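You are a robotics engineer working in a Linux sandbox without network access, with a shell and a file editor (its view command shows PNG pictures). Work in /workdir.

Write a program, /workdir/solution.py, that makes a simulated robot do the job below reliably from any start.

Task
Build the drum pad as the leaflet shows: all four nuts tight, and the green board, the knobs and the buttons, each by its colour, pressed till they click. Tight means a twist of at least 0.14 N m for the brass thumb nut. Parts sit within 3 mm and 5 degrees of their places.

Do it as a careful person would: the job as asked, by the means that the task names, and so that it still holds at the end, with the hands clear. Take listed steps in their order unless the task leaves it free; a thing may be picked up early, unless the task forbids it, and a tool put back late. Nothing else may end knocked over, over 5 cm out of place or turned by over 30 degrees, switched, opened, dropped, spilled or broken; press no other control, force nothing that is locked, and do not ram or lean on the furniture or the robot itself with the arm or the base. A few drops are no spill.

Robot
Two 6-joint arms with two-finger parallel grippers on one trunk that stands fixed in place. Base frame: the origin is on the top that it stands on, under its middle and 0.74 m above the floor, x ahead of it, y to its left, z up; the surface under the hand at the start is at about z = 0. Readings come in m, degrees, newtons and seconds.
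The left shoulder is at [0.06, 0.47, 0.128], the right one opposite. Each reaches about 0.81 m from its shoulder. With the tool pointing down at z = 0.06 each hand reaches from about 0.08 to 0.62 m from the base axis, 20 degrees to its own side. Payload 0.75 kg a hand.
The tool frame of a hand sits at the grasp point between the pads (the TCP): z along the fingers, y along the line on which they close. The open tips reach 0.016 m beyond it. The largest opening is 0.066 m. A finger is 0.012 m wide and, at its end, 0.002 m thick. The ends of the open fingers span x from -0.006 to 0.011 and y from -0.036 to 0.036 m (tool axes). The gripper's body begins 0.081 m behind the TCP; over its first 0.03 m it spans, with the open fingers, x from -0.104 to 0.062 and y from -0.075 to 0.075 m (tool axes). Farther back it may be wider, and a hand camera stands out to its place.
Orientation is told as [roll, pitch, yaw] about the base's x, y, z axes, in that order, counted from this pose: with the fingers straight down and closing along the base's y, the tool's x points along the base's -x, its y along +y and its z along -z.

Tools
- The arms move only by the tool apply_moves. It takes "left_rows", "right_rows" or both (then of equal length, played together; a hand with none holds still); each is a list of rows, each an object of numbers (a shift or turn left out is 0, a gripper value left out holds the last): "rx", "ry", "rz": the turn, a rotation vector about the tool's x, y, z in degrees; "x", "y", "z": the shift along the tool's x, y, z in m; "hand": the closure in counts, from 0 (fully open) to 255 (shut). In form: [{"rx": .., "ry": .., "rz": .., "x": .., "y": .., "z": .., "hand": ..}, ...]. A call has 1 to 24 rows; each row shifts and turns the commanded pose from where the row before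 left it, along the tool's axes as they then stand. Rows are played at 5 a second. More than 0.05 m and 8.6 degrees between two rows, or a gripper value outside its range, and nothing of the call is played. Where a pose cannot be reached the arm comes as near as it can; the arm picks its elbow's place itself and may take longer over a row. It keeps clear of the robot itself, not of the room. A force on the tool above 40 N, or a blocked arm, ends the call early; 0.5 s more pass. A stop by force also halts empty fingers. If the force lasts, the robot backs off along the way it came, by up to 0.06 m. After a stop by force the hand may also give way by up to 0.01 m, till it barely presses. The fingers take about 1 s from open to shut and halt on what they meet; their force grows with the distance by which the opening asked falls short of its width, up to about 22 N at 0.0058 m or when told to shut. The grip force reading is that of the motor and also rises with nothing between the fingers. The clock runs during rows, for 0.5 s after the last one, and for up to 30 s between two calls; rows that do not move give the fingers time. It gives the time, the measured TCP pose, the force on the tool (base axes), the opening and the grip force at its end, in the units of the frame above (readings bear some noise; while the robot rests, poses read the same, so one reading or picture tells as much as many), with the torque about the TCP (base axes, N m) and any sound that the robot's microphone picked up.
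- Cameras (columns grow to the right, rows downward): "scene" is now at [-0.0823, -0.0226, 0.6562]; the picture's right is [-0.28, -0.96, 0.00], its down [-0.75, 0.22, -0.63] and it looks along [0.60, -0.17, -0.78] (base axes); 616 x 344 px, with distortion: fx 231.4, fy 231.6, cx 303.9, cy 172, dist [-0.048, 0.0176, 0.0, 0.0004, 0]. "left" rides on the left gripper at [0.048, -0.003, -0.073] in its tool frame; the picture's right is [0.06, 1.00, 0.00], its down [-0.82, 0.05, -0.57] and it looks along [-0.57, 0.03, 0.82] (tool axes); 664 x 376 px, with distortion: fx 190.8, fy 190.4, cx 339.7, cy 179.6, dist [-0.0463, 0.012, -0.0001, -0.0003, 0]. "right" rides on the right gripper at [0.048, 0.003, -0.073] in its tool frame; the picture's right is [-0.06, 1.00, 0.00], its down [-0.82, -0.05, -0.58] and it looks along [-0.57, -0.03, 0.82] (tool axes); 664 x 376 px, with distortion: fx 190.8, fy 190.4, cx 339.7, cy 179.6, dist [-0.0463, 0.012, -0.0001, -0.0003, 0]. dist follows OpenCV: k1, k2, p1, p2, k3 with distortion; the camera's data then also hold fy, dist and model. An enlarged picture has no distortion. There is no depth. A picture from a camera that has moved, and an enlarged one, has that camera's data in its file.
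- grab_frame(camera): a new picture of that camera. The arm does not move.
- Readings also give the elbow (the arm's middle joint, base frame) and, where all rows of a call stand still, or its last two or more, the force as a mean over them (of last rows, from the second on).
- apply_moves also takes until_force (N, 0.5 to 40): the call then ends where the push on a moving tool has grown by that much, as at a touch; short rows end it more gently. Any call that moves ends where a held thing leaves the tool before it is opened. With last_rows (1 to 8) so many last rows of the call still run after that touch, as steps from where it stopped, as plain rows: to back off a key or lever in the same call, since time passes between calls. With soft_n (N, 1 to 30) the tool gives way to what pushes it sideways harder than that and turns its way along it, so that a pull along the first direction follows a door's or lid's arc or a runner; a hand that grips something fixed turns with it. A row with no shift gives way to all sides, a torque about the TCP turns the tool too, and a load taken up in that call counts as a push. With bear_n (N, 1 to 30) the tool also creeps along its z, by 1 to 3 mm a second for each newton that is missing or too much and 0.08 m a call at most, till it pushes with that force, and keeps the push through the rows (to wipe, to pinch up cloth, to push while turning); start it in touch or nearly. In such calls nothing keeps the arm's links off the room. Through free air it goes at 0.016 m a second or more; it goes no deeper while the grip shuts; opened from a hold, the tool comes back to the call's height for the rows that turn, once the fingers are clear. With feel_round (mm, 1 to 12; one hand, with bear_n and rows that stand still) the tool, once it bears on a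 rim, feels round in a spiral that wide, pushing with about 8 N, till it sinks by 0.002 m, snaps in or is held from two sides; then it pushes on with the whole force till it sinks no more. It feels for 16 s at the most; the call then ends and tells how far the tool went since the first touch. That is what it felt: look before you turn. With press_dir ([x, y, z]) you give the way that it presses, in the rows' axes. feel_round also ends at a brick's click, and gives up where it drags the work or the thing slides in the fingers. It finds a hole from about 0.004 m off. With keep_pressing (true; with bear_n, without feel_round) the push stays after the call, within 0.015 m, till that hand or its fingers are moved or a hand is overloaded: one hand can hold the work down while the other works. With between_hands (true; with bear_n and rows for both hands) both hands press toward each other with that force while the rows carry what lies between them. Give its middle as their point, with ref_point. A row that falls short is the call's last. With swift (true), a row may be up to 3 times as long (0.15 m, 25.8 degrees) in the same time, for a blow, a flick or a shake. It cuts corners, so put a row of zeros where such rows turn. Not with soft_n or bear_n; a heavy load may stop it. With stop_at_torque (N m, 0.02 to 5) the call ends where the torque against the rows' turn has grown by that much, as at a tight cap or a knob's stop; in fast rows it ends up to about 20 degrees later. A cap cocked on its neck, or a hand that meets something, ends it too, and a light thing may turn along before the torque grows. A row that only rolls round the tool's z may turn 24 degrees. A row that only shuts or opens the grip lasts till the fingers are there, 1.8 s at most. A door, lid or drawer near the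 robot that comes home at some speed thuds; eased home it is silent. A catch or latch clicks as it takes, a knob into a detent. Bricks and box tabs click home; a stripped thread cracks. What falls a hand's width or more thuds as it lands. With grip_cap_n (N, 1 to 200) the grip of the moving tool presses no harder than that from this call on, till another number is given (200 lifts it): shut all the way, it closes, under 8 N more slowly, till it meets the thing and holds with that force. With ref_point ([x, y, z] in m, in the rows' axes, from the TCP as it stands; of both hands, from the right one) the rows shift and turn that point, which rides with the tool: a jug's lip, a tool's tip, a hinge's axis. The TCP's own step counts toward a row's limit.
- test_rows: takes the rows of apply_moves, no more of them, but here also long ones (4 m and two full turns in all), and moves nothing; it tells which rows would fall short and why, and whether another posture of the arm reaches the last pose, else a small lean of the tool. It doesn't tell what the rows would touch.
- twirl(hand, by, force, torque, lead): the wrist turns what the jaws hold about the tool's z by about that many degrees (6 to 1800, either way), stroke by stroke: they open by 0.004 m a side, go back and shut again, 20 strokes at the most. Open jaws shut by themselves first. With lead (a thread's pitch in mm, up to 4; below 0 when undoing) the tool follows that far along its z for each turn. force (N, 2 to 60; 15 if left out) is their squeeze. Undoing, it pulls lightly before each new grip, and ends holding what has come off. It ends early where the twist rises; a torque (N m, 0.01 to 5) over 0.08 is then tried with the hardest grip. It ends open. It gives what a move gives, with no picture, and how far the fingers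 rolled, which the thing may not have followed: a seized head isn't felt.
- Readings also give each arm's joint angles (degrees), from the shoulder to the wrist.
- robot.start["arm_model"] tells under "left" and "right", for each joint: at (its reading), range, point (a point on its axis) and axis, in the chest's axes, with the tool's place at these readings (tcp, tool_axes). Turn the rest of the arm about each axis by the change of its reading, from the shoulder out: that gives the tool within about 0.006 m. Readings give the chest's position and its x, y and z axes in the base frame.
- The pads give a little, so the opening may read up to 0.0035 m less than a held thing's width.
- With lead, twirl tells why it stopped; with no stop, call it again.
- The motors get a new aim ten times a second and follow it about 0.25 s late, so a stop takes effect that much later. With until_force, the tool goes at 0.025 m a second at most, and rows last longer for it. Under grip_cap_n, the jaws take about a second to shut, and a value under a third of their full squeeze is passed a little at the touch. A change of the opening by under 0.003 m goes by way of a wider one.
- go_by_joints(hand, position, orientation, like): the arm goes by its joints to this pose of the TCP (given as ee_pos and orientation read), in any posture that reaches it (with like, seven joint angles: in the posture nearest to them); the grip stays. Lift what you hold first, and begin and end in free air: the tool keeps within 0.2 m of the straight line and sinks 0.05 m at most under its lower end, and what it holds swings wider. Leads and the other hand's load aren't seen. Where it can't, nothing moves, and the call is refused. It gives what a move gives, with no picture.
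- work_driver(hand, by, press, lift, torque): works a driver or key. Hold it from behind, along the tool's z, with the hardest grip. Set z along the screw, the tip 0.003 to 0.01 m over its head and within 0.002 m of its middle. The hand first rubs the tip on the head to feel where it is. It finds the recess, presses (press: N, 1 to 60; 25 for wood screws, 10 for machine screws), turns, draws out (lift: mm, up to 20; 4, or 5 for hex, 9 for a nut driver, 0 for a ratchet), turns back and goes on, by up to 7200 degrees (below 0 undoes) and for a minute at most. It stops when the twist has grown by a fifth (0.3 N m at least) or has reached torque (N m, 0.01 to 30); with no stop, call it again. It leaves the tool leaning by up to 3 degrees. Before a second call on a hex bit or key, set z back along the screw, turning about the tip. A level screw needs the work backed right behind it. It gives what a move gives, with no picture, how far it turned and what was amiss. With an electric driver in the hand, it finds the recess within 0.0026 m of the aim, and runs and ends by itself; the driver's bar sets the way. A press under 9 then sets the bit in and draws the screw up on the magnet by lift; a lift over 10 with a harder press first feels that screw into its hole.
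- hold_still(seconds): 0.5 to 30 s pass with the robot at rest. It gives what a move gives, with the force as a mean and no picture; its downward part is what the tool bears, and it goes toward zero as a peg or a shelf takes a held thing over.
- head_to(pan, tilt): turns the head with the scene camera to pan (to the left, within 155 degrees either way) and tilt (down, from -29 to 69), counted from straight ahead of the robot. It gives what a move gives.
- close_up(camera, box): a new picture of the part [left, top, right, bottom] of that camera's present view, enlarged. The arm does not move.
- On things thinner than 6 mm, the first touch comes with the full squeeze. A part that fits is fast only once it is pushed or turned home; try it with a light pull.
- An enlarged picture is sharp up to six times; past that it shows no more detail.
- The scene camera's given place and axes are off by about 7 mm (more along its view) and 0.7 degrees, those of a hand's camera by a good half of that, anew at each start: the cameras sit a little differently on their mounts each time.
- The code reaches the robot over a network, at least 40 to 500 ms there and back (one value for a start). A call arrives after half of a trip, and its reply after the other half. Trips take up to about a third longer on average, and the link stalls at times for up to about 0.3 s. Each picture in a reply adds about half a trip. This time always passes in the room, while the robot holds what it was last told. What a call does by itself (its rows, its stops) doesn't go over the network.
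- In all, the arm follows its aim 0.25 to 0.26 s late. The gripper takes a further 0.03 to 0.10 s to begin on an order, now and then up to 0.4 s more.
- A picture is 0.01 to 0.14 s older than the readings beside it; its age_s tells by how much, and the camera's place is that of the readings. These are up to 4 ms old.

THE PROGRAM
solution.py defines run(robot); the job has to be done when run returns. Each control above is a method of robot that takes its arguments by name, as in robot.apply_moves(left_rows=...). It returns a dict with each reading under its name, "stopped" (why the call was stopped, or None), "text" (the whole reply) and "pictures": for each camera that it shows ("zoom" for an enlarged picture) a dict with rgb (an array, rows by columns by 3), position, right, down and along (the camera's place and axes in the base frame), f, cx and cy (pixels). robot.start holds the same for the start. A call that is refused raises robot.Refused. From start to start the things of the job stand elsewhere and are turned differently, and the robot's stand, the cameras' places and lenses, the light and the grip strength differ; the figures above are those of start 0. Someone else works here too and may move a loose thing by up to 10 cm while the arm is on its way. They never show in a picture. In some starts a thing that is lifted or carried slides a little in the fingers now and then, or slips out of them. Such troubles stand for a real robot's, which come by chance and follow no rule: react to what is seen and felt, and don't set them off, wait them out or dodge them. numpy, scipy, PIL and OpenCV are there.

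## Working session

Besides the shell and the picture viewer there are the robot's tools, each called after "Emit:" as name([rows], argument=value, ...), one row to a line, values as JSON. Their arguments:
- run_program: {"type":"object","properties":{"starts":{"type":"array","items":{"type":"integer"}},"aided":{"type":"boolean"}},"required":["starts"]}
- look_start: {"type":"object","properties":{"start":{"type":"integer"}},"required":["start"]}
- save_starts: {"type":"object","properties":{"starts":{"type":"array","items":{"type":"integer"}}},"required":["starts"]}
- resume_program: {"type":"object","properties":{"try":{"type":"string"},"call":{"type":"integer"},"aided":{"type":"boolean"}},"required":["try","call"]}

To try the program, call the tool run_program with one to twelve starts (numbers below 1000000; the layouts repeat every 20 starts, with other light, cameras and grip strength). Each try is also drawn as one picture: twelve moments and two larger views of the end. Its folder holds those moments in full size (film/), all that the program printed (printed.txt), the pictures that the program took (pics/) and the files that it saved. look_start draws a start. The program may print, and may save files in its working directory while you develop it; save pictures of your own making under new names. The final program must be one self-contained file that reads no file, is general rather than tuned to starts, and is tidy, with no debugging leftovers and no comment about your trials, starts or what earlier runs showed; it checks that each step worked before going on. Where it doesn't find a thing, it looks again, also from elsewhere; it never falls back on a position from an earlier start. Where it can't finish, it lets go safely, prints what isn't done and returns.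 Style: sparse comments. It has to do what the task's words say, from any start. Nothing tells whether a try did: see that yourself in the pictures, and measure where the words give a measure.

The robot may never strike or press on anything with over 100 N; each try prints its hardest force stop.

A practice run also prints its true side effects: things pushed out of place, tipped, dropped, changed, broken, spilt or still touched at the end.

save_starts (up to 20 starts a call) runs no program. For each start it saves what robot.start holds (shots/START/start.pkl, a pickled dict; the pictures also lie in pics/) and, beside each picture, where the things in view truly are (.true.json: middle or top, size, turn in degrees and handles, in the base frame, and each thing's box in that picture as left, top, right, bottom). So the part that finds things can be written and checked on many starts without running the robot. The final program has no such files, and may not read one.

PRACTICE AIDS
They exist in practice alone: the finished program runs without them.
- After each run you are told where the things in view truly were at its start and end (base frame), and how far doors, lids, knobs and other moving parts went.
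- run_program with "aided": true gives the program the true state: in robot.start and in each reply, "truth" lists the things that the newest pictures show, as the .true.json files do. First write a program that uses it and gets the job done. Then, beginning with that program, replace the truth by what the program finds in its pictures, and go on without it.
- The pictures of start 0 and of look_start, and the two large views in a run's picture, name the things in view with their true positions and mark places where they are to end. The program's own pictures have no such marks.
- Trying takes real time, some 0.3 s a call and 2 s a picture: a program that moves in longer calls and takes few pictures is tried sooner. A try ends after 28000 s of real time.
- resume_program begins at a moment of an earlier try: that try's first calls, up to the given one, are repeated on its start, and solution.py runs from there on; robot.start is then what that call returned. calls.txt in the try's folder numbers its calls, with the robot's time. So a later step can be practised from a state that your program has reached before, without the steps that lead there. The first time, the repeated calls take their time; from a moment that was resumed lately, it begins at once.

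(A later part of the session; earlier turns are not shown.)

```bash
cd /workdir; sed -n 716,800p runs/030_start174/say.txt | cut -c1-200
```

```text
924 1227 ===== left knob 0
924 1227 grip knob 1.84 ('right', 0, 25, np.float64(0.0), np.float64(0.5), 0.012) [47.7 31.3 93.8 17.9 29.8 -34.3]
926 1230 look right 1.58 0.82 131.62 [-0.4 0.4 -0.2 -0.1 0.0 -0.0] True
927 1230 note
927 1230 examine knob 0.72 [29.6 -129.1 17.8] 0.11 ERR[-0.4 0.9 -0.2] tilt 0/0 foot 9 True
927 1230 grip knob 1.03 ('right', 0, 25, np.float64(0.0), np.float64(0.5), 0.012) [46.2 33.0 91.7 22.3 32.8 -37.7]
929 1234   creep [-1.2 -0.8 -1.9] miss [0.9 -0.4 -0.2]
930 1235   creep [-0.9 0.4 0.2] miss [0.2 -0.4 -0.2]
931 1236 closed 19.60 [-0.3 -0.3 -0.5 -0.8 0.3 -0.4]
933 1238 hold 0.64 0.65 [0.9 0.0 -1.5 -0.1 -0.1 0.1] [3.1 0.0 10.2] 19.60 ERR[-1.0 -0.2 1.8] tilt 0/0 foot 48
933 1238 way in 0.35 [60.5 60.2 31.6 1.9 63.2 4.7]
935 1241 look right 1.57 0.92 130.54 [-0.1 -0.6 0.1 0.1 -0.1 -0.0] True
936 1241 hold 0.39 0.38 [0.5 -0.0 -0.4 -0.1 0.2 0.1] [2.8 -0.1 11.3] 19.60 ERR[-0.8 -0.8 0.3] tilt 0/0 foot 85
937 1242 DROP knob [35.9 50.8 87.1]
941 1247   creep [-0.9 0.8 -0.5] miss [1.3 -0.5 0.6]
942 1248   creep [-1.3 0.5 -0.6] miss [1.4 -0.3 0.5]
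943 1249   creep [-1.4 0.3 -0.5] miss [1.0 0.3 -1.7]
944 1250    > apply_moves heard: pop
944 1250   creep [-1.0 -0.3 1.7] miss [-0.0 -0.0 2.7]
945 1250 aimed [-0.0 -0.0 15.2 -1.2 0.5 -0.4] ERR[1.1 1.1 9.7] tilt 1/12 foot 63
946 1252   creep [0.0 0.0 -7.7] miss [0.3 0.9 3.3]
946 1252   at [0.3 0.9 10.8] 7.50 [6.7 10.7 5.7]
947 1253    > apply_moves heard: snap
947 1253   creep [-0.3 -0.9 -7.8] miss [0.5 1.3 5.6]
947 1253   at [0.5 1.3 8.6] 3.00 [7.3 10.7 6.5]
949 1255 look right 1.54 0.91 123.55 [-0.3 -0.4 0.1 0.1 -0.0 -0.0] True
950 1255 hold 0.37 0.45 [4.9 1.1 6.6 -1.1 -11.5 0.4] [9.2 0.8 17.8] 19.20 ERR[-2.0 -0.6 1.0] tilt 11/8 foot 72
951 1256 TROUBLE the knob can't be held level
951 1256 ===== left knob 1
952 1258 way down 0.76 12.00 1.57 [49.3 -176.7 38.7] [44.8 33.4 86.0 4.1 47.7 -0.3]
954 1261 look right 1.56 0.96 35.43 [-0.3 0.1 0.0 0.0 0.1 -0.0] True
956 1264   creep [0.0 0.0 -3.7] miss [0.2 0.1 3.3]
960 1271 case 0.84 [-0.0 0.1 0.0 0.0 -0.0 -0.0] 0.97 [-1.0 0.0 0.0 0.0 -0.0 -0.0]
966 1271 note
968 1276 look left 1.54 0.89 94.65 [-0.4 -0.2 0.2 0.1 -0.0 0.0] True
970 1279   creep [1.3 1.5 -1.2] miss [-1.8 0.4 -1.1]
971 1280   creep [1.8 -0.4 1.1] miss [-0.5 -0.2 0.0]
972 1281   press 1.35 [-0.7 -1.3 2.6] [-2.1 1.5 1.3]
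973 1282   press 0.67 [-0.2 -1.8 1.8] [-2.2 1.2 1.5]
974 1283   press 1.79 [-0.5 -1.4 0.6] [-2.3 1.4 3.8]
975 1284   press 2.01 [-0.5 -1.4 0.6] [-4.1 3.9 4.4]
976 1285   press 3.36 [-0.4 -1.4 0.5] [-3.3 3.6 7.1]
977 1286   press 4.52 [-0.3 -1.4 0.5] [-2.5 2.4 10.8]
978 1287   press 5.74 [-0.3 -1.4 0.5] [-3.6 2.0 13.2]
979 1288   press 7.08 [-0.3 -1.6 0.5] [-6.5 6.3 12.2]
980 1289 TROUBLE the green board didn't click
980 1289 ===== left knob 2
984 1296 case 0.84 [0.1 -0.0 0.0 0.0 -0.0 -0.0] 0.97 [-0.9 -0.1 0.0 0.0 -0.0 -0.0]
990 1296 note
992 1301 look left 1.54 0.89 90.73 [-0.2 -0.4 0.1 0.1 -0.0 -0.0] True
994 1304   creep [0.3 0.8 0.4] miss [-0.7 -0.5 -0.7]
995 1305   creep [0.7 0.5 0.7] miss [-0.7 -0.3 -0.9]
996 1306   creep [0.7 0.3 0.9] miss [-0.5 1.3 -1.0]
997 1308   creep [0.5 -1.3 1.0] miss [0.4 0.4 0.7]
998 1309   press 1.35 [0.9 -0.4 4.2] [-2.2 3.4 0.7]
999 1310   press 2.01 [1.6 -1.1 3.6] [-0.2 -0.8 1.6]
1000 1310   press 2.80 [0.5 -1.0 0.8] [-0.8 -0.5 1.9]
1001 1312   press 0.54 [0.4 -1.0 0.7] [-0.6 0.6 1.7]
1002 1312   press 1.97 [0.5 -1.0 0.6] [0.5 -0.6 5.4]
1003 1313   press 3.14 [0.5 -1.0 0.6] [-3.5 5.0 5.6]
1004 1314   press 4.48 [0.6 -1.0 0.6] [-2.5 4.3 9.0]
1005 1315   press 5.70 [0.8 -1.0 0.6] [-2.5 2.8 11.0]
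1006 1316   press 7.61 [0.8 -1.0 0.5] [-2.2 2.6 14.6]
1007 1318 TROUBLE the green board didn't click
1007 1318 ===== left knob 3
1011 1324 case 0.84 [0.0 -0.1 0.0 0.0 -0.0 -0.0] 0.96 [-0.9 -0.1 0.0 0.0 -0.0 -0.0]
1017 1324 note
1019 1329 look left 1.53 0.91 94.39 [0.1 -0.2 0.0 0.1 0.1 -0.0] True
1021 1332   creep [2.2 0.8 1.0] miss [-0.4 0.5 -0.0]
1022 1333   press 1.35 [-0.1 -0.2 2.3] [-1.1 1.0 1.5]
1023 1334   press 0.48 [-0.0 -0.1 1.4] [-2.6 2.4 1.3]
1024 1335   press 0.72 [0.5 -0.5 0.7] [-1.4 2.5 1.8]
1025 1336   press 1.19 [0.5 -0.5 0.7] [-3.0 2.7 4.0]
1026 1337   press 2.54 [0.6 -0.4 0.6] [-1.6 1.9 6.6]
1027 1338   press 3.86 [0.6 -0.5 0.6] [-4.8 5.0 8.4]
1028 1339   press 5.06 [0.7 -0.5 0.6] [-3.2 4.6 9.7]
1029 1340   press 6.27 [0.8 -0.5 0.5] [-2.4 2.8 13.8]
1030 1342 TROUBLE the green board didn't click
1030 1342 ===== left knob 4
1034 1348 case 0.84 [0.0 -0.1 0.0 0.0 -0.0 0.0] 0.97 [-0.8 -0.2 0.0 0.0 -0.0 -0.0]
1040 1348 note
1042 1353 look left 1.53 0.90 91.07 [-0.3 -0.1 0.0 0.1 0.0 -0.0] True
1044 1356   creep [1.3 0.9 1.4] miss [-1.5 0.0 -0.8]
1045 1357   creep [1.5 -0.0 0.8] miss [0.4 0.1 -1.0]
1046 1358   press 1.34 [0.9 -0.4 2.9] [-2.6 1.8 1.4]
```

```bash
cd /workdir; n=$(grep -n "===== left knob 0" runs/030_start179/say.txt | cut -d: -f1); sed -n "$n,\$p" runs/030_start179/say.txt | head -120 | cut -c1-170
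```

```text
980 1424 ===== left knob 0
980 1424 grip knob 2.33 ('right', 0, 20, np.float64(0.0), np.float64(0.9), 0.012) [33.0 24.7 104.9 20.0 29.0 -37.6]
982 1427 look right 1.57 0.87 78.27 [-0.4 1.2 -0.2 -0.0 0.2 -0.1] True
983 1427 note
983 1427 examine knob 0.75 [20.8 -197.7 17.7] 0.09 ERR[-0.2 0.3 -0.3] tilt 0/0 foot 9 True
983 1427 grip knob 0.81 ('right', 0, 25, np.float64(0.0), np.float64(0.4), 0.012) [32.7 25.8 103.9 21.4 29.7 -38.9]
985 1432   creep [-0.6 0.3 -1.4] miss [0.6 0.4 0.9]
986 1433 closed 20.00 [-0.2 0.8 0.5 0.1 0.1 -0.5]
988 1435 hold 0.42 0.44 [0.3 -0.1 -0.7 -0.1 0.2 0.1] [4.0 -0.1 11.5] 20.00 ERR[-1.2 0.1 0.3] tilt 0/0 foot 48
988 1435 way in 0.00 [54.1 55.8 40.8 1.5 58.8 -1.5]
989 1438 DROP knob [32.1 46.3 100.3]
991 1440 TROUBLE the knob slipped out
991 1440 ===== left knob 1
995 1447 case 0.90 [-0.0 0.0 0.0 -0.0 -0.0 -0.0] 0.95 [-1.3 -0.2 0.0 -0.0 -0.0 -0.6]
1001 1447 note
1001 1447 grip knob 2.21 ('left', 0, 10, np.float64(0.0), np.float64(0.0), 0.012) [-47.8 49.0 50.8 -6.7 69.9 41.4]
1003 1457 look left 1.56 0.75 173.22 [-0.5 -0.2 0.1 0.0 -0.2 -0.1] True
1004 1457 note
1004 1457 examine knob 0.61 [28.0 38.8 70.8] 41.93 ERR[-1.0 -1.2 -0.2] tilt 41/44 foot 56 True
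1004 1457 grip knob 4.14 ('left', 0, 25, np.float64(0.0), np.float64(0.4), 0.012) [-59.2 55.9 39.5 20.9 81.7 44.1]
1006 1463 look left 1.56 0.87 196.47 [-0.7 -0.7 -0.2 0.0 -0.2 -0.0] True
1007 1463 note
1007 1463 examine knob 0.72 [28.1 39.2 70.7] 42.38 ERR[-0.9 -0.8 -0.3] tilt 42/44 foot 56 True
1007 1463 grip knob 3.16 ('left', 0, 25, np.float64(0.0), np.float64(0.4), 0.012) [-59.2 55.8 39.7 21.3 81.6 44.5]
1009 1469   creep [3.8 0.2 -3.2] miss [-2.9 -0.5 3.4]
1010 1471   creep [2.9 0.5 -3.4] miss [4.0 0.2 -4.1]
1011 1472 closed 19.80 [4.4 -0.5 -4.3 0.6 -0.3 0.3]
1013 1474 hold 0.53 0.66 [0.7 0.0 -1.0 0.9 2.1 -0.4] [3.7 0.2 6.0] 19.80 ERR[-0.8 -0.6 1.3] tilt 44/45 foot 94
1013 1474 way in 0.00 [-49.9 36.6 75.5 0.7 38.5 -0.5]
1015 1478 look left 1.55 0.90 92.03 [-0.6 -0.1 0.3 -0.0 0.0 -0.1] True
1016 1478 hold 0.56 0.57 [0.5 -0.2 -0.9 0.3 0.3 -0.1] [3.7 0.1 5.9] 19.80 ERR[-1.3 1.2 1.2] tilt 0/1 foot 84
1017 1479 DROP knob [32.8 49.4 87.7]
1021 1484   creep [1.3 2.1 -3.7] miss [-0.8 -2.5 2.7]
1022 1485   creep [0.8 2.5 -2.7] miss [-0.9 -2.0 2.5]
1023 1487   creep [0.9 2.0 -2.5] miss [-1.0 -1.5 2.0]
1024 1488   creep [1.0 1.5 -2.0] miss [-1.2 -1.1 1.2]
1025 1488 aimed [-1.2 -1.1 13.7 -0.9 -0.5 -0.3] ERR[-2.0 0.5 13.2] tilt 1/14 foot 58
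1026 1490   creep [1.2 1.1 -6.2] miss [0.0 -0.0 3.4]
1026 1490   at [0.0 -0.0 10.9] 7.50 [-2.7 -0.2 8.8]
1027 1492   creep [-0.0 0.0 -7.9] miss [0.3 -0.1 7.5]
1027 1492   at [0.3 -0.1 10.5] 3.00 [-3.7 3.5 16.4]
1029 1493 look left 1.54 0.89 82.41 [-0.7 -0.0 -0.0 -0.1 -0.0 -0.0] True
1030 1493 hold 0.32 0.37 [6.5 -0.4 2.5 -0.1 0.3 0.0] [9.8 -0.3 9.2] 19.40 ERR[-4.1 3.6 6.8] tilt 1/7 foot 70
1032 1497   creep [2.6 -2.0 -1.6] miss [-1.0 0.2 -0.4]
1033 1498    > apply_moves heard: pop
1033 1498   creep [1.0 -0.2 0.4] miss [-0.1 -0.6 -0.4]
1034 1500    > apply_moves heard: snap
1034 1500   creep [0.1 0.6 0.4] miss [-0.4 -0.2 -0.5]
1035 1501   creep [0.4 0.2 0.5] miss [-0.3 -0.4 -0.3]
1036 1501 aimed [-0.3 -0.4 12.2 0.5 0.3 0.3] ERR[-3.1 2.0 6.7] tilt 0/22 foot 61
1037 1503   creep [0.3 0.4 -4.7] miss [1.3 -1.9 3.0]
1037 1503   at [1.3 -1.9 10.5] 7.50 [1.1 0.0 7.5]
1038 1504   creep [-1.3 1.9 -7.5] miss [2.2 -2.6 7.6]
1038 1504   at [2.2 -2.6 10.6] 3.00 [-0.2 -0.9 8.3]
1040 1506 look left 1.54 0.86 86.43 [-0.6 0.2 0.1 -0.1 -0.0 -0.0] True
1041 1506 hold 0.14 0.29 [3.2 -0.1 -2.6 -0.4 18.1 0.3] [10.3 -0.5 8.5] 19.30 ERR[-3.3 2.4 6.8] tilt 17/35 foot 70
1043 1510   creep [2.5 0.3 -2.6] miss [0.6 -1.4 1.5]
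1044 1511   creep [-0.6 1.4 -1.5] miss [0.4 -0.9 1.3]
1045 1512   creep [-0.4 0.9 -1.3] miss [-0.0 -0.7 1.2]
1046 1514   creep [0.0 0.7 -1.2] miss [-0.1 0.3 1.1]
1047 1514 aimed [1.1 0.3 13.6 -0.9 -1.0 0.2] ERR[-2.9 3.9 4.1] tilt 1/15 foot 65
1048 1516   creep [0.1 -0.3 -6.1] miss [-0.7 2.6 -0.5]
1048 1516   at [-0.7 2.6 7.0] 7.50 [-9.2 9.1 5.7]
1049 1517   creep [0.7 -2.6 -4.0] miss [-0.1 2.1 3.0]
1049 1517   at [-0.1 2.1 6.0] 3.00 [-11.1 14.9 9.2]
1052 1520 seated 0.46 0.28 [2.4 0.7 0.5 2.1 1.6 0.4] ERR[0.9 0.8 -0.0] tilt 2/0 foot 61
1052 1520 ===== placed left knob
1052 1520 ===== right knob 0
1055 1529 look right 1.54 0.89 96.86 [-0.6 0.3 -0.0 -0.1 -0.1 0.1] True
1057 1532   creep [-1.0 -0.3 -3.0] miss [-0.1 -1.3 -1.2]
1058 1534   creep [0.1 1.3 1.2] miss [-0.5 -0.7 -0.5]
1059 1535   creep [0.5 0.7 0.5] miss [0.5 0.7 0.3]
1060 1536   creep [-0.5 -0.7 -0.3] miss [-0.4 -0.3 0.3]
1061 1537   press 1.02 [-0.5 0.0 3.9] [-2.2 -1.5 1.5]
1062 1538   press 1.60 [-1.5 -1.2 1.4] [-5.1 -5.6 -0.9]
1063 1539   press 0.63 [-1.3 -1.3 0.2] [-8.8 -9.5 -0.7]
1064 1540   press 0.42 [-1.4 -1.3 0.1] [-9.2 -10.5 0.0]
1065 1541   press 0.55 [-1.3 -1.3 0.2] [-8.1 -8.6 1.3]
1066 1542   press 1.41 [-1.1 -1.1 0.2] [-6.0 -7.8 2.1]
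1067 1544   press 2.77 [-0.9 -0.9 0.1] [-5.7 -6.0 5.4]
1068 1545   press 3.06 [-0.9 -0.9 0.1] [-3.9 -5.1 7.8]
1069 1546   press 4.08 [-0.8 -0.9 0.1] [-6.7 -8.2 8.5]
1070 1547   press 5.82 [-0.8 -0.9 0.1] [-8.3 -10.9 10.4]
1071 1548   press 6.85 [-0.7 -0.8 0.3] [-8.3 -8.3 12.2]
1072 1550 TROUBLE the green board didn't click
1072 1550 ===== right knob 1
1076 1556 case 0.90 [0.4 -0.2 0.0 -0.0 -0.0 -0.0] 0.96 [-0.9 -0.4 0.0 -0.0 -0.0 -0.6]
1082 1556 note
1084 1564 look right 1.53 0.88 90.72 [0.2 -0.1 -0.5 -0.0 -0.0 0.1] True
1086 1567   creep [-0.7 0.6 -2.7] miss [-0.1 0.1 0.7]
1087 1568   press 1.02 [-0.3 0.1 1.6] [3.1 3.4 1.4]
1088 1569   press 2.21 [-0.2 0.2 1.4] [1.4 1.5 2.3]
1089 1570   press 3.72 [0.3 1.1 0.7] [2.1 2.1 2.4]
1090 1571   press 4.05 [0.3 1.0 0.3] [-1.4 -1.1 4.7]
1091 1572   press 5.21 [0.3 1.0 0.3] [-5.1 -5.8 5.4]
1092 1573   press 6.28 [0.4 1.0 0.2] [-2.2 -1.4 8.6]
1093 1575 TROUBLE the green board didn't click
1093 1575 ===== right knob 2
1097 1582 case 0.90 [0.0 0.0 0.0 -0.0 -0.0 -0.0] 0.96 [-0.9 -0.4 0.0 -0.0 -0.0 -0.6]
1103 1582 note
1105 1589 look right 1.53 0.89 95.31 [-0.0 -0.1 -0.1 -0.1 0.0 0.0] True
1107 1593   creep [0.0 0.4 -2.2] miss [-0.2 -0.3 -0.2]
1108 1594   press 1.02 [-0.1 -0.4 1.9] [-6.1 -6.6 -1.5]
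1109 1595   press 0 [-0.1 -0.4 1.8] [-4.6 -5.1 -0.9]
1110 1596   press 0.88 [0.1 -0.0 0.3] [-4.2 -5.5 0.6]
1111 1597   press 0.80 [0.2 -0.1 0.2] [-6.6 -6.5 3.1]
1112 1598   press 1.64 [0.2 -0.0 0.2] [-5.2 -5.1 4.3]
1113 1599   press 2.71 [0.2 -0.0 0.2] [-2.2 -1.2 7.9]
1114 1600   press 3.72 [0.3 -0.0 0.2] [-4.4 -5.0 9.2]
1115 1601   press 4.57 [0.3 -0.0 0.2] [-3.5 -5.0 10.7]
1116 1602   press 5.59 [0.4 -0.0 0.1] [-2.8 -2.9 11.8]
1117 1603   press 6.43 [0.4 0.1 0.1] [-1.0 -1.0 14.3]
1118 1605 TROUBLE the green board didn't click
1118 1605 ===== right knob 3
1122 1612 case 0.90 [0.1 0.1 0.0 -0.0 -0.0 0.0] 0.95 [-0.7 -0.3 0.0 -0.0 -0.0 -0.6]
1128 1612 note
1130 1619 look right 1.53 0.89 96.09 [0.1 0.0 -0.4 -0.1 0.1 0.1] True
1132 1623   creep [-1.1 0.5 -2.7] miss [0.7 -1.0 -0.6]
1133 1624   creep [-0.7 1.0 0.6] miss [0.1 -0.5 -0.3]
1134 1625   press 1.02 [0.8 -0.4 1.5] [3.6 3.2 2.7]
```

```bash
cd /workdir; for f in $(grep -l "heard: .*pop" runs/*/say.txt); do echo "== $f"; grep -n "heard\|=====.*knob\|TROUBLE" $f | awk '/knob/{p=1} p' | cut -c1-120 | head -16; done
```

```text
== runs/010_start14/say.txt
== runs/010_start4/say.txt
== runs/015_start14/say.txt
== runs/017_start14/say.txt
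== runs/018_start4/say.txt
== runs/021_start91/say.txt
701:902 1197 ===== left knob 0
751:952 1252 ===== placed left knob
758:961 1262    > apply_moves heard: snap, pop
760:962 1264 ===== right knob 0
783:985 1292 ===== placed right knob
791:995 1304    > apply_moves heard: snap
== runs/024_start102/say.txt
42:66 110 ===== left knob 0
57:80 136 TROUBLE the knob sits badly in the fingers
58:80 136 ===== left knob 1
79:109 183 TROUBLE the knob sits badly in the fingers
80:109 183 ===== left knob 2
108:147 243 ===== placed left knob
117:158 259    > apply_moves heard: snap
136:177 284    > apply_moves heard: pop
175:219 344    > apply_moves heard: snap
178:221 346 ===== right knob 0
196:239 371 ===== placed right knob
227:272 413    > apply_moves heard: snap
250:295 443    > apply_moves heard: pop
291:338 497    > apply_moves heard: snap
== runs/024_start103/say.txt
45:68 95 ===== left knob 0
56:78 107 TROUBLE the knob sits badly in the fingers
57:78 107 ===== left knob 1
83:114 157 ===== placed left knob
90:123 169    > apply_moves heard: snap
110:143 193    > apply_moves heard: pop
125:159 217    > apply_moves heard: snap
128:161 219 ===== right knob 0
148:181 243 ===== placed right knob
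177:212 279 TROUBLE the right knob didn't click
178:212 279 ===== right knob 1
181:222 286 ===== placed right knob
194:237 311    > apply_moves heard: snap
217:260 337    > apply_moves heard: pop
256:301 386    > apply_moves heard: snap
== runs/027_start144/say.txt
== runs/029_start180/say.txt
728:938 1366 ===== left knob 0
747:960 1394    > apply_moves heard: pop
754:965 1399 TROUBLE the knob can't be held level
755:965 1399 ===== left knob 1
758:969 1404 TROUBLE the knob slipped out
759:969 1404 ===== left knob 2
766:986 1427    > apply_moves heard: snap
816:1042 1502    > apply_moves heard: pop
846:1070 1537 TROUBLE the left knob isn't in its place
847:1070 1537 ===== left knob 3
852:1081 1545 TROUBLE the green board can't be reached
853:1081 1545 ===== left knob 4
856:1088 1545 TROUBLE the green board can't be reached
857:1088 1545 ===== left knob 5
860:1095 1545 TROUBLE the green board can't be reached
861:1095 1545 ===== left knob 6
== runs/030_start174/say.txt
716:924 1227 ===== left knob 0
733:944 1250    > apply_moves heard: pop
738:947 1253    > apply_moves heard: snap
743:951 1256 TROUBLE the knob can't be held level
744:951 1256 ===== left knob 1
761:980 1289 TROUBLE the green board didn't click
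762:980 1289 ===== left knob 2
779:1007 1318 TROUBLE the green board didn't click
780:1007 1318 ===== left knob 3
793:1030 1342 TROUBLE the green board didn't click
794:1030 1342 ===== left knob 4
807:1053 1365 TROUBLE the green board didn't click
808:1053 1365 ===== left knob 5
824:1079 1392 TROUBLE the green board didn't click
825:1079 1392 ===== left knob 6
840:1104 1419 TROUBLE the green board didn't click
== runs/030_start179/say.txt
763:980 1424 ===== left knob 0
774:991 1440 TROUBLE the knob slipped out
775:991 1440 ===== left knob 1
807:1033 1498    > apply_moves heard: pop
809:1034 1500    > apply_moves heard: snap
829:1052 1520 ===== placed left knob
830:1052 1520 ===== right knob 0
847:1072 1550 TROUBLE the green board didn't click
848:1072 1550 ===== right knob 1
859:1093 1575 TROUBLE the green board didn't click
860:1093 1575 ===== right knob 2
875:1118 1605 TROUBLE the green board didn't click
876:1118 1605 ===== right knob 3
887:1139 1631 TROUBLE the green board didn't click
888:1139 1631 ===== right knob 4
901:1162 1658 TROUBLE the green board didn't click
== runs/030_start185/say.txt
739:956 1316 ===== left knob 0
753:971 1336    > apply_moves heard: pop
763:979 1344 ===== placed left knob
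770:989 1362    > apply_moves heard: snap, snap
772:990 1363 ===== right knob 0
794:1013 1392 ===== placed right knob
801:1022 1402    > apply_moves heard: snap
== runs/030_start188/say.txt
698:917 1346 ===== left knob 0
720:938 1374    > apply_moves heard: pop
731:949 1385 ===== placed left knob
737:958 1402    > apply_moves heard: snap, snap
739:959 1404 ===== right knob 0
770:991 1446 ===== placed right knob
780:1003 1460    > apply_moves heard: snap
```

```bash
cd /workdir; n=$(grep -n "DROP blue" runs/030_start186/say.txt | cut -d: -f1); sed -n "$n,\$p" runs/030_start186/say.txt | grep -v "creep\|  at " | head -90 | cut -c1-190
```

```text
791 1210 DROP blue button [-17.9 -201.8 88.8]
793 1213 TROUBLE the blue button slipped out
793 1213 ===== middle blue button 1
797 1219 case 0.86 [-0.1 -0.0 0.0 0.0 -0.0 0.0] 0.97 [-1.5 -0.8 0.0 -0.0 -0.0 -0.2]
803 1219 note blue button 0.49 [  -5. -217.   25.] 75,
805 1227 look right 1.56 0.87 106.86 [-0.3 1.0 0.0 -0.1 0.1 -0.1] True
806 1227 note
806 1227 examine blue button 0.67 [-3.6 -216.8 23.7] 77.94 ERR[0.4 0.2 0.7] tilt 77/78 foot 1 True
806 1227 grip blue button inf None None
806 1227 TROUBLE the blue button can't be reached
806 1227 ===== middle blue button 2
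810 1236 case 0.85 [0.0 -0.0 0.0 0.0 -0.0 0.0] 0.97 [-1.5 -0.8 0.0 0.0 -0.0 -0.2]
816 1236 note
817 1236 case 0.85 [0.0 -0.0 0.0 0.0 -0.0 -0.0] 0.96 [-1.5 -0.8 0.0 0.0 -0.0 -0.2]
823 1236 note
824 1236 note
826 1249 look right 1.60 0.87 117.77 [-0.9 0.1 0.8 0.1 -0.3 -0.2] True
826 1249 note
829 1258 look left 1.56 0.92 256.68 [-0.2 -0.3 0.1 0.0 -0.1 -0.0] True
829 1258 note
832 1266 look right 1.65 0.99 51.49 [0.3 0.2 0.3 0.1 0.0 0.1] True
832 1266 note blue button 0.58 [  -4. -217.   23.] 75,
834 1269 look right 1.57 0.87 103.46 [0.1 1.0 0.1 -0.2 0.1 -0.1] True
835 1269 note
835 1269 examine blue button 0.68 [-4.0 -216.7 23.6] 77.92 ERR[-0.0 0.3 0.6] tilt 77/78 foot 1 True
835 1269 grip blue button inf None None
835 1269 TROUBLE the blue button can't be reached
835 1269 ===== middle blue button 3
839 1278 case 0.86 [-0.0 0.0 0.0 0.0 -0.0 0.0] 0.96 [-1.5 -0.8 0.0 0.0 -0.0 -0.2]
845 1278 note
846 1278 case 0.85 [-0.0 -0.0 0.0 0.0 -0.0 0.0] 0.96 [-1.5 -0.8 0.0 0.0 -0.0 -0.2]
852 1278 note
853 1278 note
855 1291 look right 1.58 0.87 119.59 [-1.0 0.1 0.1 0.1 -0.2 -0.2] True
855 1291 note
858 1300 look left 1.54 0.92 256.07 [-0.1 -0.1 -0.3 -0.0 -0.1 -0.0] True
858 1300 note
861 1308 look right 1.62 0.99 51.59 [0.5 0.1 0.4 0.1 0.0 0.1] True
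861 1308 note
863 1312 look right 1.60 0.94 67.41 [0.0 1.0 -0.9 -0.0 0.1 0.1] True
863 1312 note
865 1316 look right 1.67 0.91 30.16 [0.5 -0.2 0.1 -0.1 0.0 -0.0] True
865 1316 note
868 1324 look left 1.56 0.88 134.87 [0.0 0.3 0.6 -0.2 -0.2 -0.1] True
868 1324 note
870 1328 look left 1.64 0.99 98.43 [-0.3 0.4 0.2 -0.0 0.1 -0.0] True
870 1328 note
872 1332 look left 1.63 0.85 49.91 [0.5 -0.1 -0.3 -0.1 0.0 0.1] True
872 1332 note
872 1332 TROUBLE no blue button was found
872 1332 ===== middle blue button 4
876 1339 case 0.85 [0.0 0.0 0.0 0.0 -0.0 0.0] 0.96 [-1.5 -0.8 0.0 0.0 -0.0 -0.2]
882 1339 note blue button 0.51 [  -5. -217.   24.] 75,
884 1347 look right 1.56 0.87 102.87 [-0.2 1.1 0.4 -0.2 0.1 -0.1] True
885 1347 note
885 1347 examine blue button 0.69 [-3.9 -216.6 23.5] 77.94 ERR[0.1 0.4 0.5] tilt 77/78 foot 1 True
885 1347 grip blue button inf None None
885 1347 TROUBLE the blue button can't be reached
885 1347 ===== middle blue button 5
889 1355 case 0.86 [0.0 0.0 0.0 0.0 -0.0 -0.0] 0.96 [-1.5 -0.8 0.0 0.0 -0.0 -0.2]
895 1355 note red button 0.58 [-111. -221.   21.] 0,
896 1355 case 0.86 [-0.0 -0.0 0.0 0.0 -0.0 -0.0] 0.96 [-1.5 -0.8 0.0 0.0 -0.0 -0.3]
902 1355 note
903 1355 note
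905 1368 look right 1.56 0.87 117.94 [-1.0 -0.3 0.3 0.0 -0.3 -0.2] True
905 1368 note
908 1378 look left 1.56 0.92 256.82 [-0.2 -0.2 -0.5 0.0 -0.1 -0.0] True
908 1378 note
911 1386 look right 1.59 0.99 51.38 [0.4 -0.1 0.5 0.1 0.0 0.1] True
911 1386 note blue button 0.61 [  -3. -217.   23.] 75,
913 1389 look right 1.56 0.87 99.56 [-0.3 1.0 0.5 -0.1 0.2 -0.1] True
914 1389 note
914 1389 examine blue button 0.69 [-3.8 -216.7 23.3] 77.96 ERR[0.2 0.3 0.3] tilt 77/78 foot 1 True
914 1389 grip blue button 17.05 ('right', 0, -40, np.float64(0.0), np.float64(9.6), 0.012) [45.7 14.3 128.4 -0.1 -5.9 -27.6]
916 1394 look right 1.60 0.57 84.42 [-1.0 1.2 0.4 -0.1 0.0 0.0] True
917 1394 note
917 1394 examine blue button 0.62 [-4.4 -216.7 23.4] 77.99 ERR[-0.4 0.3 0.4] tilt 77/78 foot 1 True
917 1394 grip blue button 15.94 ('right', 0, -40, np.float64(0.0), np.float64(9.6), 0.012) [45.8 14.3 128.4 1.7 -6.0 -29.2]
918 1398    > apply_moves right hand out of reach, approached as far as the arm can: row 4 (row 4: the arm can't take that pose from this posture; short by 0.009 m and 1.0 degrees)
918 1398 STOPPED None right hand out of reach, approached as far as the arm can: row 4 (row 4: the arm can't take that pose from this posture; short by 0.009 m and 1.0 degrees)
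919 1400    > apply_moves stops so far: 1, the hardest at 40 N | stopped in row 8 (right hand): the force on the tool passed its limit at 40 N (the readings are from after the stop); the com
919 1400 STOPPED stopped in row 8 (right hand): the force on the tool passed its limit at 40 N (the readings are from after the stop); the commanded pose is now the measured one stops so far
919 1400 TROUBLE the right arm met something
919 1400 ===== middle blue button 6
920 1401    > apply_moves stops so far: 1, the hardest at 40 N
921 1402    > go_by_joints stops so far: 1, the hardest at 40 N
922 1404    > apply_moves right hand out of reach, approached as far as the arm can: row 4 (row 4: the arm can't take that pose from this posture; short by 0.004 m and 1.0 degrees) | stops s
922 1404 STOPPED None right hand out of reach, approached as far as the arm can: row 4 (row 4: the arm can't take that pose from this posture; short by 0.004 m and 1.0 degrees) | stops so fa
923 1405    > go_by_joints stops so far: 1, the hardest at 40 N
924 1409    > apply_moves stops so far: 1, the hardest at 40 N
```

```bash
cd /workdir; ls exp; sed -n 108,180p runs/024_start102/say.txt | grep -v creep | cut -c1-130; sed -n 83,128p runs/024_start103/say.txt | grep -v creep | cut -c1-130
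```

```text
d.py
drop.py
dropA.py
dropB.py
e1.py
e2.py
e3.py
e4.py
e5.py
e6.py
restore.py
147 243 ===== placed left knob
149 246 look left 1.61 0.90 245.65 [-0.0 0.0 0.4 0.1 -0.0 0.1] True
152 252   press 0.80 [35.4 51.4 79.3] [-0.6 1.8 1.4]
153 253   press 0 [35.4 51.4 79.1] [-1.7 1.5 0.4]
154 254   press 0 [35.5 51.3 78.9] [-1.4 0.3 1.9]
155 255   press 0.38 [35.8 51.4 77.7] [-2.5 3.6 2.5]
156 257   press 0.52 [35.8 51.4 77.6] [-2.0 3.6 1.7]
157 258   press 1.27 [36.1 51.0 77.6] [-2.1 2.2 3.0]
158 259    > apply_moves heard: snap
158 259   press 1.77 [36.1 50.8 76.5] [-2.8 3.5 2.9]
159 261 CLICKED ['green board', 'left knob']
159 261 PUSH pop by left knob left 0 [-49.6 39.5 64.3 -0.4 75.1 2.3]
161 263 look left 1.55 0.91 256.08 [-0.0 -0.2 0.3 0.0 0.0 0.1] True
165 270   press 0.80 [36.6 50.7 80.2] [-3.0 2.9 0.9]
166 271   press 1.27 [36.9 50.4 79.3] [-3.1 3.7 0.9]
167 272   press 0.98 [36.9 50.4 79.2] [-2.3 2.8 0.5]
168 273   press 1.74 [37.2 49.9 78.0] [-2.1 2.8 1.0]
169 274   press 0.85 [37.2 49.8 77.9] [-2.7 3.8 0.6]
170 276   press 1.46 [37.5 49.5 77.0] [-3.2 3.2 1.4]
171 277   press 1.01 [37.5 49.5 76.9] [-3.7 4.5 3.2]
172 278   press 1.76 [37.6 49.4 76.9] [-5.8 7.0 3.4]
173 279   press 2.28 [37.7 49.4 76.9] [-5.0 7.1 4.0]
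174 280   press 2.95 [37.7 49.3 76.8] [-4.7 5.1 4.9]
175 282   press 3.55 [37.8 49.2 76.8] [-5.1 5.9 8.0]
176 283   press 4.08 [37.9 49.2 76.8] [-4.1 5.0 9.5]
177 284    > apply_moves heard: pop
177 284   press 4.75 [38.5 48.9 76.7] [-0.9 2.4 8.0]
179 286 STATE pop by left knob [('board', array([37., -1., 49.]), 0), ('knob', array([37., 51., 68.]), 0)] ['pop']
179 286 ===== popped 1
179 286 PUSH bare shaft right 6 [56.4 55.7 37.5 -1.0 81.2 -4.1]
182 295 look right 1.60 0.94 249.68 [-0.3 0.3 0.4 -0.1 -0.0 -0.0] True
186 302   press 0.58 [37.8 -49.0 74.6] [-2.7 -3.0 1.1]
187 303   press 0.43 [37.9 -49.0 74.4] [-2.0 -3.9 0.9]
188 304   press 0.85 [38.3 -48.4 74.1] [-0.9 -1.2 1.5]
189 306   press 1.52 [38.2 -48.3 72.6] [-2.8 -3.2 0.4]
190 307   press 0.11 [38.3 -48.3 72.4] [-2.9 -3.6 1.6]
191 308   press 0.53 [38.3 -48.5 70.6] [-2.4 -4.2 0.8]
192 309   press 0.19 [38.4 -48.5 70.4] [-2.3 -4.0 0.6]
193 310   press 0 [38.4 -48.5 70.3] [-4.9 -5.7 0.6]
194 312   press 0.31 [38.7 -47.9 70.2] [-2.4 -2.4 1.2]
195 313   press 1.14 [39.3 -47.1 69.8] [0.3 1.5 3.2]
196 314   press 0.89 [39.3 -47.3 67.7] [-4.2 -5.6 0.9]
197 315   press 0 [39.4 -47.4 67.5] [-3.8 -5.3 -0.7]
198 316   press 0.46 [39.4 -47.5 65.5] [-4.5 -7.5 -0.2]
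199 318   press 0.07 [39.7 -47.0 65.4] [0.1 0.5 3.4]
200 319   press 0.03 [39.7 -47.0 65.2] [-2.3 -2.8 0.3]
201 320   press 0.58 [39.8 -46.7 65.0] [0.4 -1.0 2.9]
202 321   press 1.23 [39.8 -46.8 64.7] [-1.1 -2.5 1.2]
203 322   press 1.97 [40.2 -46.1 64.4] [0.7 -0.1 2.0]
204 324   press 1.57 [40.3 -46.2 62.1] [-1.8 -1.9 1.5]
205 325   press 0 [40.3 -46.3 61.9] [-1.7 -3.4 1.4]
206 326   press 0.62 [40.0 -46.3 59.9] [-4.1 -7.0 -0.4]
208 328 STATE bare shaft [('board', array([37., -1., 49.]), 0), ('knob', array([37., 51., 68.]), 0)] []
208 328 PUSH middle right 15 [59.0 59.7 36.6 -1.0 69.1 -4.3]
210 330 look right 1.55 0.92 169.88 [-0.0 0.0 -0.3 0.1 -0.0 -0.0] True
216 340   press 0.86 [37.6 2.6 43.8] [-1.6 -2.3 1.6]
217 341   press 0 [37.6 2.6 43.6] [-0.1 -1.7 1.4]
218 342   press 0 [37.3 2.8 42.3] [-2.7 -3.7 1.0]
219 344    > apply_moves heard: snap
219 344   press 0.13 [36.9 3.3 42.2] [-3.8 -5.1 3.5]
221 346 STATE middle [('board', array([36.,  0., 49.]), 0), ('knob', array([36., 52., 68.]), 0)] ['snap']
221 346 ===== right knob 0
221 346 grip knob 1.05 ('right', 0, 15, np.float64(0.0), np.float64(0.0), 0.012) [40.8 35.2 85.0 -5.6 43.5 -0.3]
223 350 look right 1.62 0.95 43.64 [0.0 -0.9 -0.3 0.2 -0.1 0.2] True
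114 157 ===== placed left knob
116 159 look left 1.72 0.91 225.90 [0.0 0.2 0.6 0.1 -0.0 -0.0] True
121 167   press 0.61 [36.7 51.0 78.7] [-2.1 3.5 0.8]
122 168   press 0 [36.7 51.0 78.3] [-5.1 7.6 -0.6]
123 169    > apply_moves heard: snap
123 169   press 0.21 [37.3 50.4 77.6] [-7.0 8.4 1.8]
124 171 CLICKED ['green board', 'left knob']
124 171 PUSH pop by left knob left 3 [-49.6 54.0 38.9 0.2 82.6 -0.3]
126 172 look left 1.56 0.91 238.02 [-0.0 -0.0 -0.4 -0.0 -0.1 0.0] True
129 177   press 0.61 [38.3 49.1 80.3] [-4.7 6.3 0.7]
130 178   press 1.30 [39.0 48.2 80.1] [0.5 0.2 2.8]
131 180   press 2.70 [39.0 48.2 78.6] [-4.2 4.9 -0.3]
132 181   press 1.40 [39.1 48.2 78.5] [-3.8 4.3 -0.4]
133 182   press 1.84 [39.3 47.9 78.4] [-2.2 2.1 0.7]
134 183   press 2.41 [39.7 47.6 77.6] [-2.3 2.0 2.0]
135 184   press 1.69 [39.7 47.7 77.4] [-2.2 3.1 1.2]
136 185   press 2.48 [39.8 47.6 77.2] [-1.6 1.1 4.3]
137 186   press 2.71 [39.9 47.5 77.2] [-0.8 0.6 6.4]
138 187   press 2.96 [40.0 47.5 77.2] [-0.8 0.7 7.1]
139 188   press 4.45 [40.1 47.4 77.1] [1.1 0.1 9.8]
140 189   press 4.70 [40.1 47.3 77.1] [-0.1 -0.6 10.1]
141 190   press 5.12 [40.1 47.3 77.1] [-3.2 3.7 7.9]
142 192   press 5.73 [40.2 47.3 77.0] [-3.3 3.7 9.0]
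143 193    > apply_moves heard: pop
143 193   press 7.05 [40.6 46.9 76.9] [0.5 -0.2 7.3]
145 194 STATE pop by left knob [('board', array([37., -1., 49.]), 0), ('knob', array([37., 51., 68.]), 0)] ['pop']
145 194 ===== popped 1
145 194 PUSH bare shaft right 0 [49.2 56.4 35.7 0.6 85.9 0.6]
148 203 look right 1.65 0.96 215.49 [-0.3 0.1 0.0 -0.2 0.1 0.0] True
151 208   press 0.61 [38.5 -48.5 74.4] [-4.0 -4.2 0.6]
152 209   press 0.88 [38.2 -48.5 71.7] [-8.6 -9.5 -1.8]
153 210   press 0 [38.3 -48.4 71.8] [-7.8 -8.7 -0.8]
154 211   press 0 [38.5 -48.2 71.7] [-7.7 -8.8 -1.4]
155 212   press 0 [38.6 -48.2 71.4] [-6.6 -7.3 0.0]
156 214   press 0.40 [38.9 -47.9 71.0] [-3.2 -4.9 0.7]
157 215   press 0.78 [39.6 -47.0 71.1] [-1.8 -2.4 1.0]
158 216   press 0.16 [39.9 -46.8 70.7] [-1.5 -0.8 3.6]
159 217    > apply_moves heard: snap
159 217   press 0.74 [39.5 -46.3 70.5] [-0.9 -2.6 4.8]
161 219 STATE bare shaft [('board', array([36.,  0., 49.]), 0), ('knob', array([36., 52., 68.]), 0)] ['snap']
161 219 ===== right knob 0
```

```bash
cd /workdir; sed -n 751,795p runs/021_start91/say.txt | grep -v creep | cut -c1-130;  cat src/j_plan.py
```

```text
952 1252 ===== placed left knob
954 1254 look right 1.55 0.93 126.76 [-0.6 -0.4 0.6 -0.1 -0.0 -0.1] True
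956 1257   press 0.99 [37.3 53.1 80.4] [0.5 0.3 2.1]
957 1258   press 0.81 [37.2 53.0 80.1] [0.1 1.3 1.9]
958 1259   press 2.16 [35.5 50.7 77.7] [-7.1 -10.1 -2.0]
959 1260   press 1.63 [36.0 51.7 77.7] [-6.7 -10.5 0.5]
960 1261   press 0.80 [36.1 51.9 77.6] [-5.0 -6.6 1.4]
961 1262    > apply_moves heard: snap, pop
961 1262   press 2.12 [36.6 53.0 76.7] [-1.2 -1.2 4.7]
962 1264 ===== right knob 0
962 1264 grip knob 1.03 ('right', 0, 10, np.float64(0.0), np.float64(0.0), 0.012) [28.2 12.2 119.7 0.2 33.0 3.9]
964 1267 look right 1.60 0.97 35.01 [-0.2 -0.2 -0.2 0.1 0.1 0.0] True
965 1267 note
965 1267 examine knob 0.77 [21.2 -259.1 17.7] 0.15 ERR[0.2 -0.1 -0.3] tilt 0/0 foot 9 True
965 1267 grip knob 0.09 ('right', 0, 15, np.float64(0.0), np.float64(0.0), 0.012) [27.9 12.1 120.3 1.3 31.5 2.7]
969 1274 closed 19.80 [0.4 -0.6 0.5 -0.5 0.7 0.3]
971 1276 hold 0.54 0.56 [0.1 -0.1 -0.5 -0.4 0.4 0.1] [3.0 -0.1 12.1] 19.80 ERR[0.3 0.0 0.0] tilt 0/0 foot 47
971 1276 way in 0.01 [49.9 30.6 81.5 -0.9 52.2 8.0]
973 1279 look right 1.54 0.94 95.83 [-0.2 0.1 -0.2 0.0 0.1 -0.0] True
974 1279 hold 0.45 0.46 [-0.2 0.0 0.8 -0.2 0.0 0.1] [2.8 -0.1 12.8] 19.80 ERR[0.2 0.1 -0.4] tilt 0/1 foot 83
980 1286 aimed [0.3 0.4 12.9 -0.5 0.3 0.4] ERR[-0.2 -0.0 -0.6] tilt 0/1 foot 73
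981 1288   at [-0.7 -0.3 7.3] 7.50 [0.2 0.3 1.7]
982 1289   at [-0.8 -0.6 3.3] 3.00 [-4.8 -4.1 -0.3]
985 1292 seated 0.63 0.21 [-1.2 -0.9 2.1 -0.4 1.0 -0.3] ERR[-0.5 -0.4 -0.4] tilt 1/0 foot 62
985 1292 ===== placed right knob
987 1294 look right 1.54 0.95 100.78 [0.2 0.3 -0.0 -0.0 0.1 0.0] True
990 1298   press 1.36 [37.3 -50.3 80.3] [-1.9 -1.9 1.5]
991 1299   press 1.61 [37.6 -50.0 79.9] [-1.2 -0.9 1.6]
992 1300   press 2.64 [36.8 -50.6 78.6] [-2.3 -2.5 1.2]
993 1301   press 2.32 [36.3 -50.8 77.6] [-1.9 -2.7 2.4]
994 1302   press 3.35 [36.8 -50.6 77.4] [-1.3 0.4 4.0]
995 1304    > apply_moves heard: snap
995 1304   press 4.49 [36.9 -50.8 76.7] [-3.0 -2.6 3.4]


# ---------------------------------------------------------------- choosing grips

PAD = np.array([3, 0, 12]) * MM
HOVER, DETOUR = 0.045, 8
SET_DOWN_LEANS = np.arange(-33, 46, 3) * DEG


def cheapest(options, further):
    """The best of some pairs of a cost and a choice, where a further cost is dear to work out."""
    best = (np.inf, None)
    for cost, choice in sorted(options, key=lambda option: option[0]):
        if cost >= best[0]:
            break
        best = min(best, (cost + further(choice), choice), key=lambda option: option[0])
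    return best


def raised(T, height):
    """A tool pose drawn back upward, but only along the faces of its fingers."""
    return shifted(T, unit(EZ - T[:3, 1] * T[2, 1]) * height)


def strain(arm, T, hover):
    """The cost of a pose for the arm's joints."""
    q, above = arm.solve(T), arm.solve(raised(T, hover))
    leeway = min(arm.leeway(q), arm.leeway(above)) / DEG
    if leeway < 1 or norm(q - above) > 40 * DEG:
        return np.inf
    q, cramped = np.abs(q) / DEG, max(0, 0.25 - norm((T[:3, 3] - arm.shoulder)[:2]))
    return max(0, 20 - leeway) / 10 + (q[3] / 50) ** 2 + max(0, 30 - q[4]) / 10 + (q[5] / 110) ** 2 + cramped / 0.03


def crowding(T, width, bench, part):
    """The cost of how near the open hand comes to other things on its way down to a pose."""
    points, berth = hand_points(width)
    X = np.array([apply(raised(T, height), points) for height in (0, 0.012, 0.03)])
    blocks = [b for b in bench.walls + bench.part_blocks([part]) if b is not bench.floors[-1]]
    room = (distance(within(blocks, X, 0.02), X) - berth).min() / MM
    if room < 0 or (distance(bench.floors, X[0]) - berth).min() < 0:
        return np.inf
    apart = bench.clutter[:, None] - X[0][berth > 0.002]
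    sunk = apart[..., 2][np.linalg.norm(apart[..., :2], axis=2) < 0.025].max(initial=-0.01) / MM + 10
    return max(0, 7 - room) ** 2 / 12 + sunk / 8


def grip_pose(point, turn, lean):
    """The tool's pose in a part's frame."""
    return frame(turn_z(turn) @ turn_y(np.pi - lean), point) @ frame(None, -PAD)


def way_in(arm, part, in_hand, width, seat):
    """The cost and the tool pose with which an arm best brings a held part to its seat."""
    poses = [shifted(pose, EZ * seat.drop) @ inv(in_hand) for pose in seat.poses(arm.bench)]
    return cheapest([(strain(arm, T, seat.entry + 0.018), T) for T in poses], lambda T: crowding(T, width + 0.009, arm.bench, part))


def falls_to(kind, in_hand, lean):
    """The lean of the tool that matches how a held part comes to rest, when it is let go at this lean."""
    while True:
        leans = lean + np.array([0, -3, 3]) * DEG
        k = np.argmin([kind.height(turn_y(np.pi - a) @ in_hand[:3, :3]) for a in leans])
        if k == 0:
            return lean
        lean = leans[k]


def righting(kind, in_hand):
    """The cost and the tool's lean with which a held part is set down most nearly upright, and its tilt then."""
    options = [(np.inf, 0, 0)]
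    for lean in SET_DOWN_LEANS:
        low, high = (falls_to(kind, in_hand, lean + d * DEG) for d in (-12, 12))
        if abs(low - high) < 7 * DEG and abs(low - lean) < 31 * DEG:
            tilt = angle_between(turn_y(np.pi - low) @ in_hand[:3, 2], EZ)
            options.append((5 * tilt + ((low - lean) / (12 * DEG)) ** 2 + ((lean - 6 * DEG) / (36 * DEG)) ** 4, lean, tilt))
    return min(options)


class Grip:
    def __init__(self, arm, pose, width, spare, key):
        self.arm, self.pose, self.width, self.opening, self.key = arm, pose, width, width + spare, key


def balking(grip):
    """The cost of fingers near the robot's stand, which the arm shuns by its own, skewed reckoning."""
    arm, (points, berth) = grip.arm, hand_points(grip.opening)
    room = distance(arm.bench.stand.blocks, apply(arm.link.pose(arm.solve(grip.pose)), points[berth < 0.002])).min() / MM
    return max(0, 14 - room) ** 2 / 12


def grips(arm, part):
    """The ways for an arm to take a part, each with its cost for the joints and the hold."""
    for k, (width, turn, point) in enumerate(part.kind.grips):
        if turn is None:
            downhill = inv(part.pose)[:3, :3] @ (heading(arm.bearing(part.middle)) if part.tilt % np.pi < 0.1 else EZ)
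            turns = np.arctan2(downhill[1], downhill[0]) + np.arange(18) * 20 * DEG
        else:
            turns = np.array([turn, turn + 180]) * DEG
        tips = np.array([(x, s * (width / 2 + 0.006), 0.016) for x in (-0.002, 0.0095) for s in (1, -1)])
        points, berth = hand_points(width)
        for lean in range(-180, 180, 5):
            for a in turns:
                T = part.pose @ grip_pose(point, a, lean * DEG)
                if T[2, 2] > -0.68 or abs(T[2, 1]) > 0.5:
                    continue
                cost = strain(arm, T, HOVER) + 2 * k + (T[2, 1] / 0.35) ** 2 + ((-T[2, 0] - 0.15) / 0.55) ** 4
                if cost < np.inf:
                    lift = max(0, 1.5 * MM + max(arm.bench.level(tip) - tip[2] for tip in apply(T, tips)))
                    if lift < 0.005 and distance(part.blocks(), apply(T, points[berth > 0.002])).min() > 0.008:
                        for spare, extra in ((0.012, 0), (0.006, 2)):
                            yield cost + extra + 200 * lift, Grip(arm, raised(T, lift), width, spare, (arm, k, lean, a * bool(part.kind.folds)))


def best_grip(arms, part, seat):
    """The grip that brings a part to its seat at least cost, if need be by setting it down on the way."""
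    bench, onward = arms[0].bench, {}

    def further(grip):
        if grip.key not in onward:
            arm, k, lean, turn = grip.key
            in_hand = inv(grip_pose(part.kind.grips[k][2], turn, lean * DEG))
            cost, _, tilt = righting(part.kind, in_hand)
            staged = cost + DETOUR * (1 if tilt < max(part.tilt - 20 * DEG, 10 * DEG) else 4)
            direct = way_in(arm, part, in_hand, grip.width, seat)[0] if -30 <= lean <= 40 else np.inf
            onward[grip.key] = min(staged, direct + ((lean - 13) / 20) ** 2)
        if onward[grip.key] == np.inf or distance(bench.walls, apply(grip.pose, hand_points(grip.width - 0.003)[0])).min() < 0:
            return np.inf
        return onward[grip.key] + crowding(grip.pose, grip.opening, bench, part) + balking(grip)

    options = []
    for arm in arms:
        now = arm.pose
        there = norm(now[:3, 3] - part.middle) < 0.09
        for cost, grip in grips(arm, part):
            swing = norm(offset(grip.pose, now)[3:]) / (20 * DEG) if there else 1
            options.append((cost + min(swing, 1) + arm.parked, grip))
    cost, grip = cheapest(options, further)
    say("grip", part.kind.name, cost, grip and (grip.key[0].side, *grip.key[1:], round(onward[grip.key], 1), round(grip.opening - grip.width, 3)), grip and grip.arm.solve(grip.pose) / DEG)  #dbg
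    return grip


def way_down(arm, part, taker):
    """The tool pose for setting a held part on a free spot of the mat, from where taker can go on."""
    bench, kind = arm.bench, part.kind
    _, lean, tilt = righting(kind, part.in_hand)
    spots = np.array([(x, y, MAT_TOP) for x in range(-135, 140, 30) for y in range(-300, 301, 30)]) * MM
    room = distance(bench.walls + bench.floors[2:] + bench.part_blocks([part]), spots + 0.008 * EZ) - kind.radius
    far = sum(np.maximum(np.linalg.norm((spots - a.shoulder)[:, :2], axis=1) - 0.5, 0) for a in {arm, arm if tilt > 0.3 else taker})
    costs = 40 * far + 3 * np.linalg.norm(spots - part.middle, axis=1) + (np.maximum(0.05 - room, 0) / 0.02) ** 2
    options = []
    for k in np.argsort(np.where(room > 0.012, costs, np.inf))[:25]:
        for turn in np.arange(-150, 151, 30) * DEG:
            T = arm.over(spots[k], lean, turn)
            pose = T @ part.in_hand
            T = shifted(T, spots[k] + EZ * kind.height(pose[:3, :3]) - apply(pose, kind.middle))
            options.append((costs[k] + strain(arm, T, HOVER), (T, turn)))

    def further(choice):
        T, turn = choice
        cost = crowding(T, arm.width + 0.014, bench, part)
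        if tilt < 0.3 or cost == np.inf:
            return cost
        again = [arm.over(apply(T, PAD), a * DEG, turn + np.pi * ((a > 0) == (lean > 0))) @ frame(None, -PAD) for a in (42, -30)]
        return cost + cheapest([(strain(arm, P, HOVER), P) for P in again], lambda P: crowding(P, arm.width + 0.014, bench, part))[0]

    cost, choice = cheapest(options, further)
    say("way down", cost, lean / DEG, tilt / DEG, choice and choice[0][:3, 3] / MM, choice and arm.solve(choice[0]) / DEG)  #dbg
    if choice is None:
        raise Trouble("there is no room to set the %s down" % kind.name)
    return choice[0]
```

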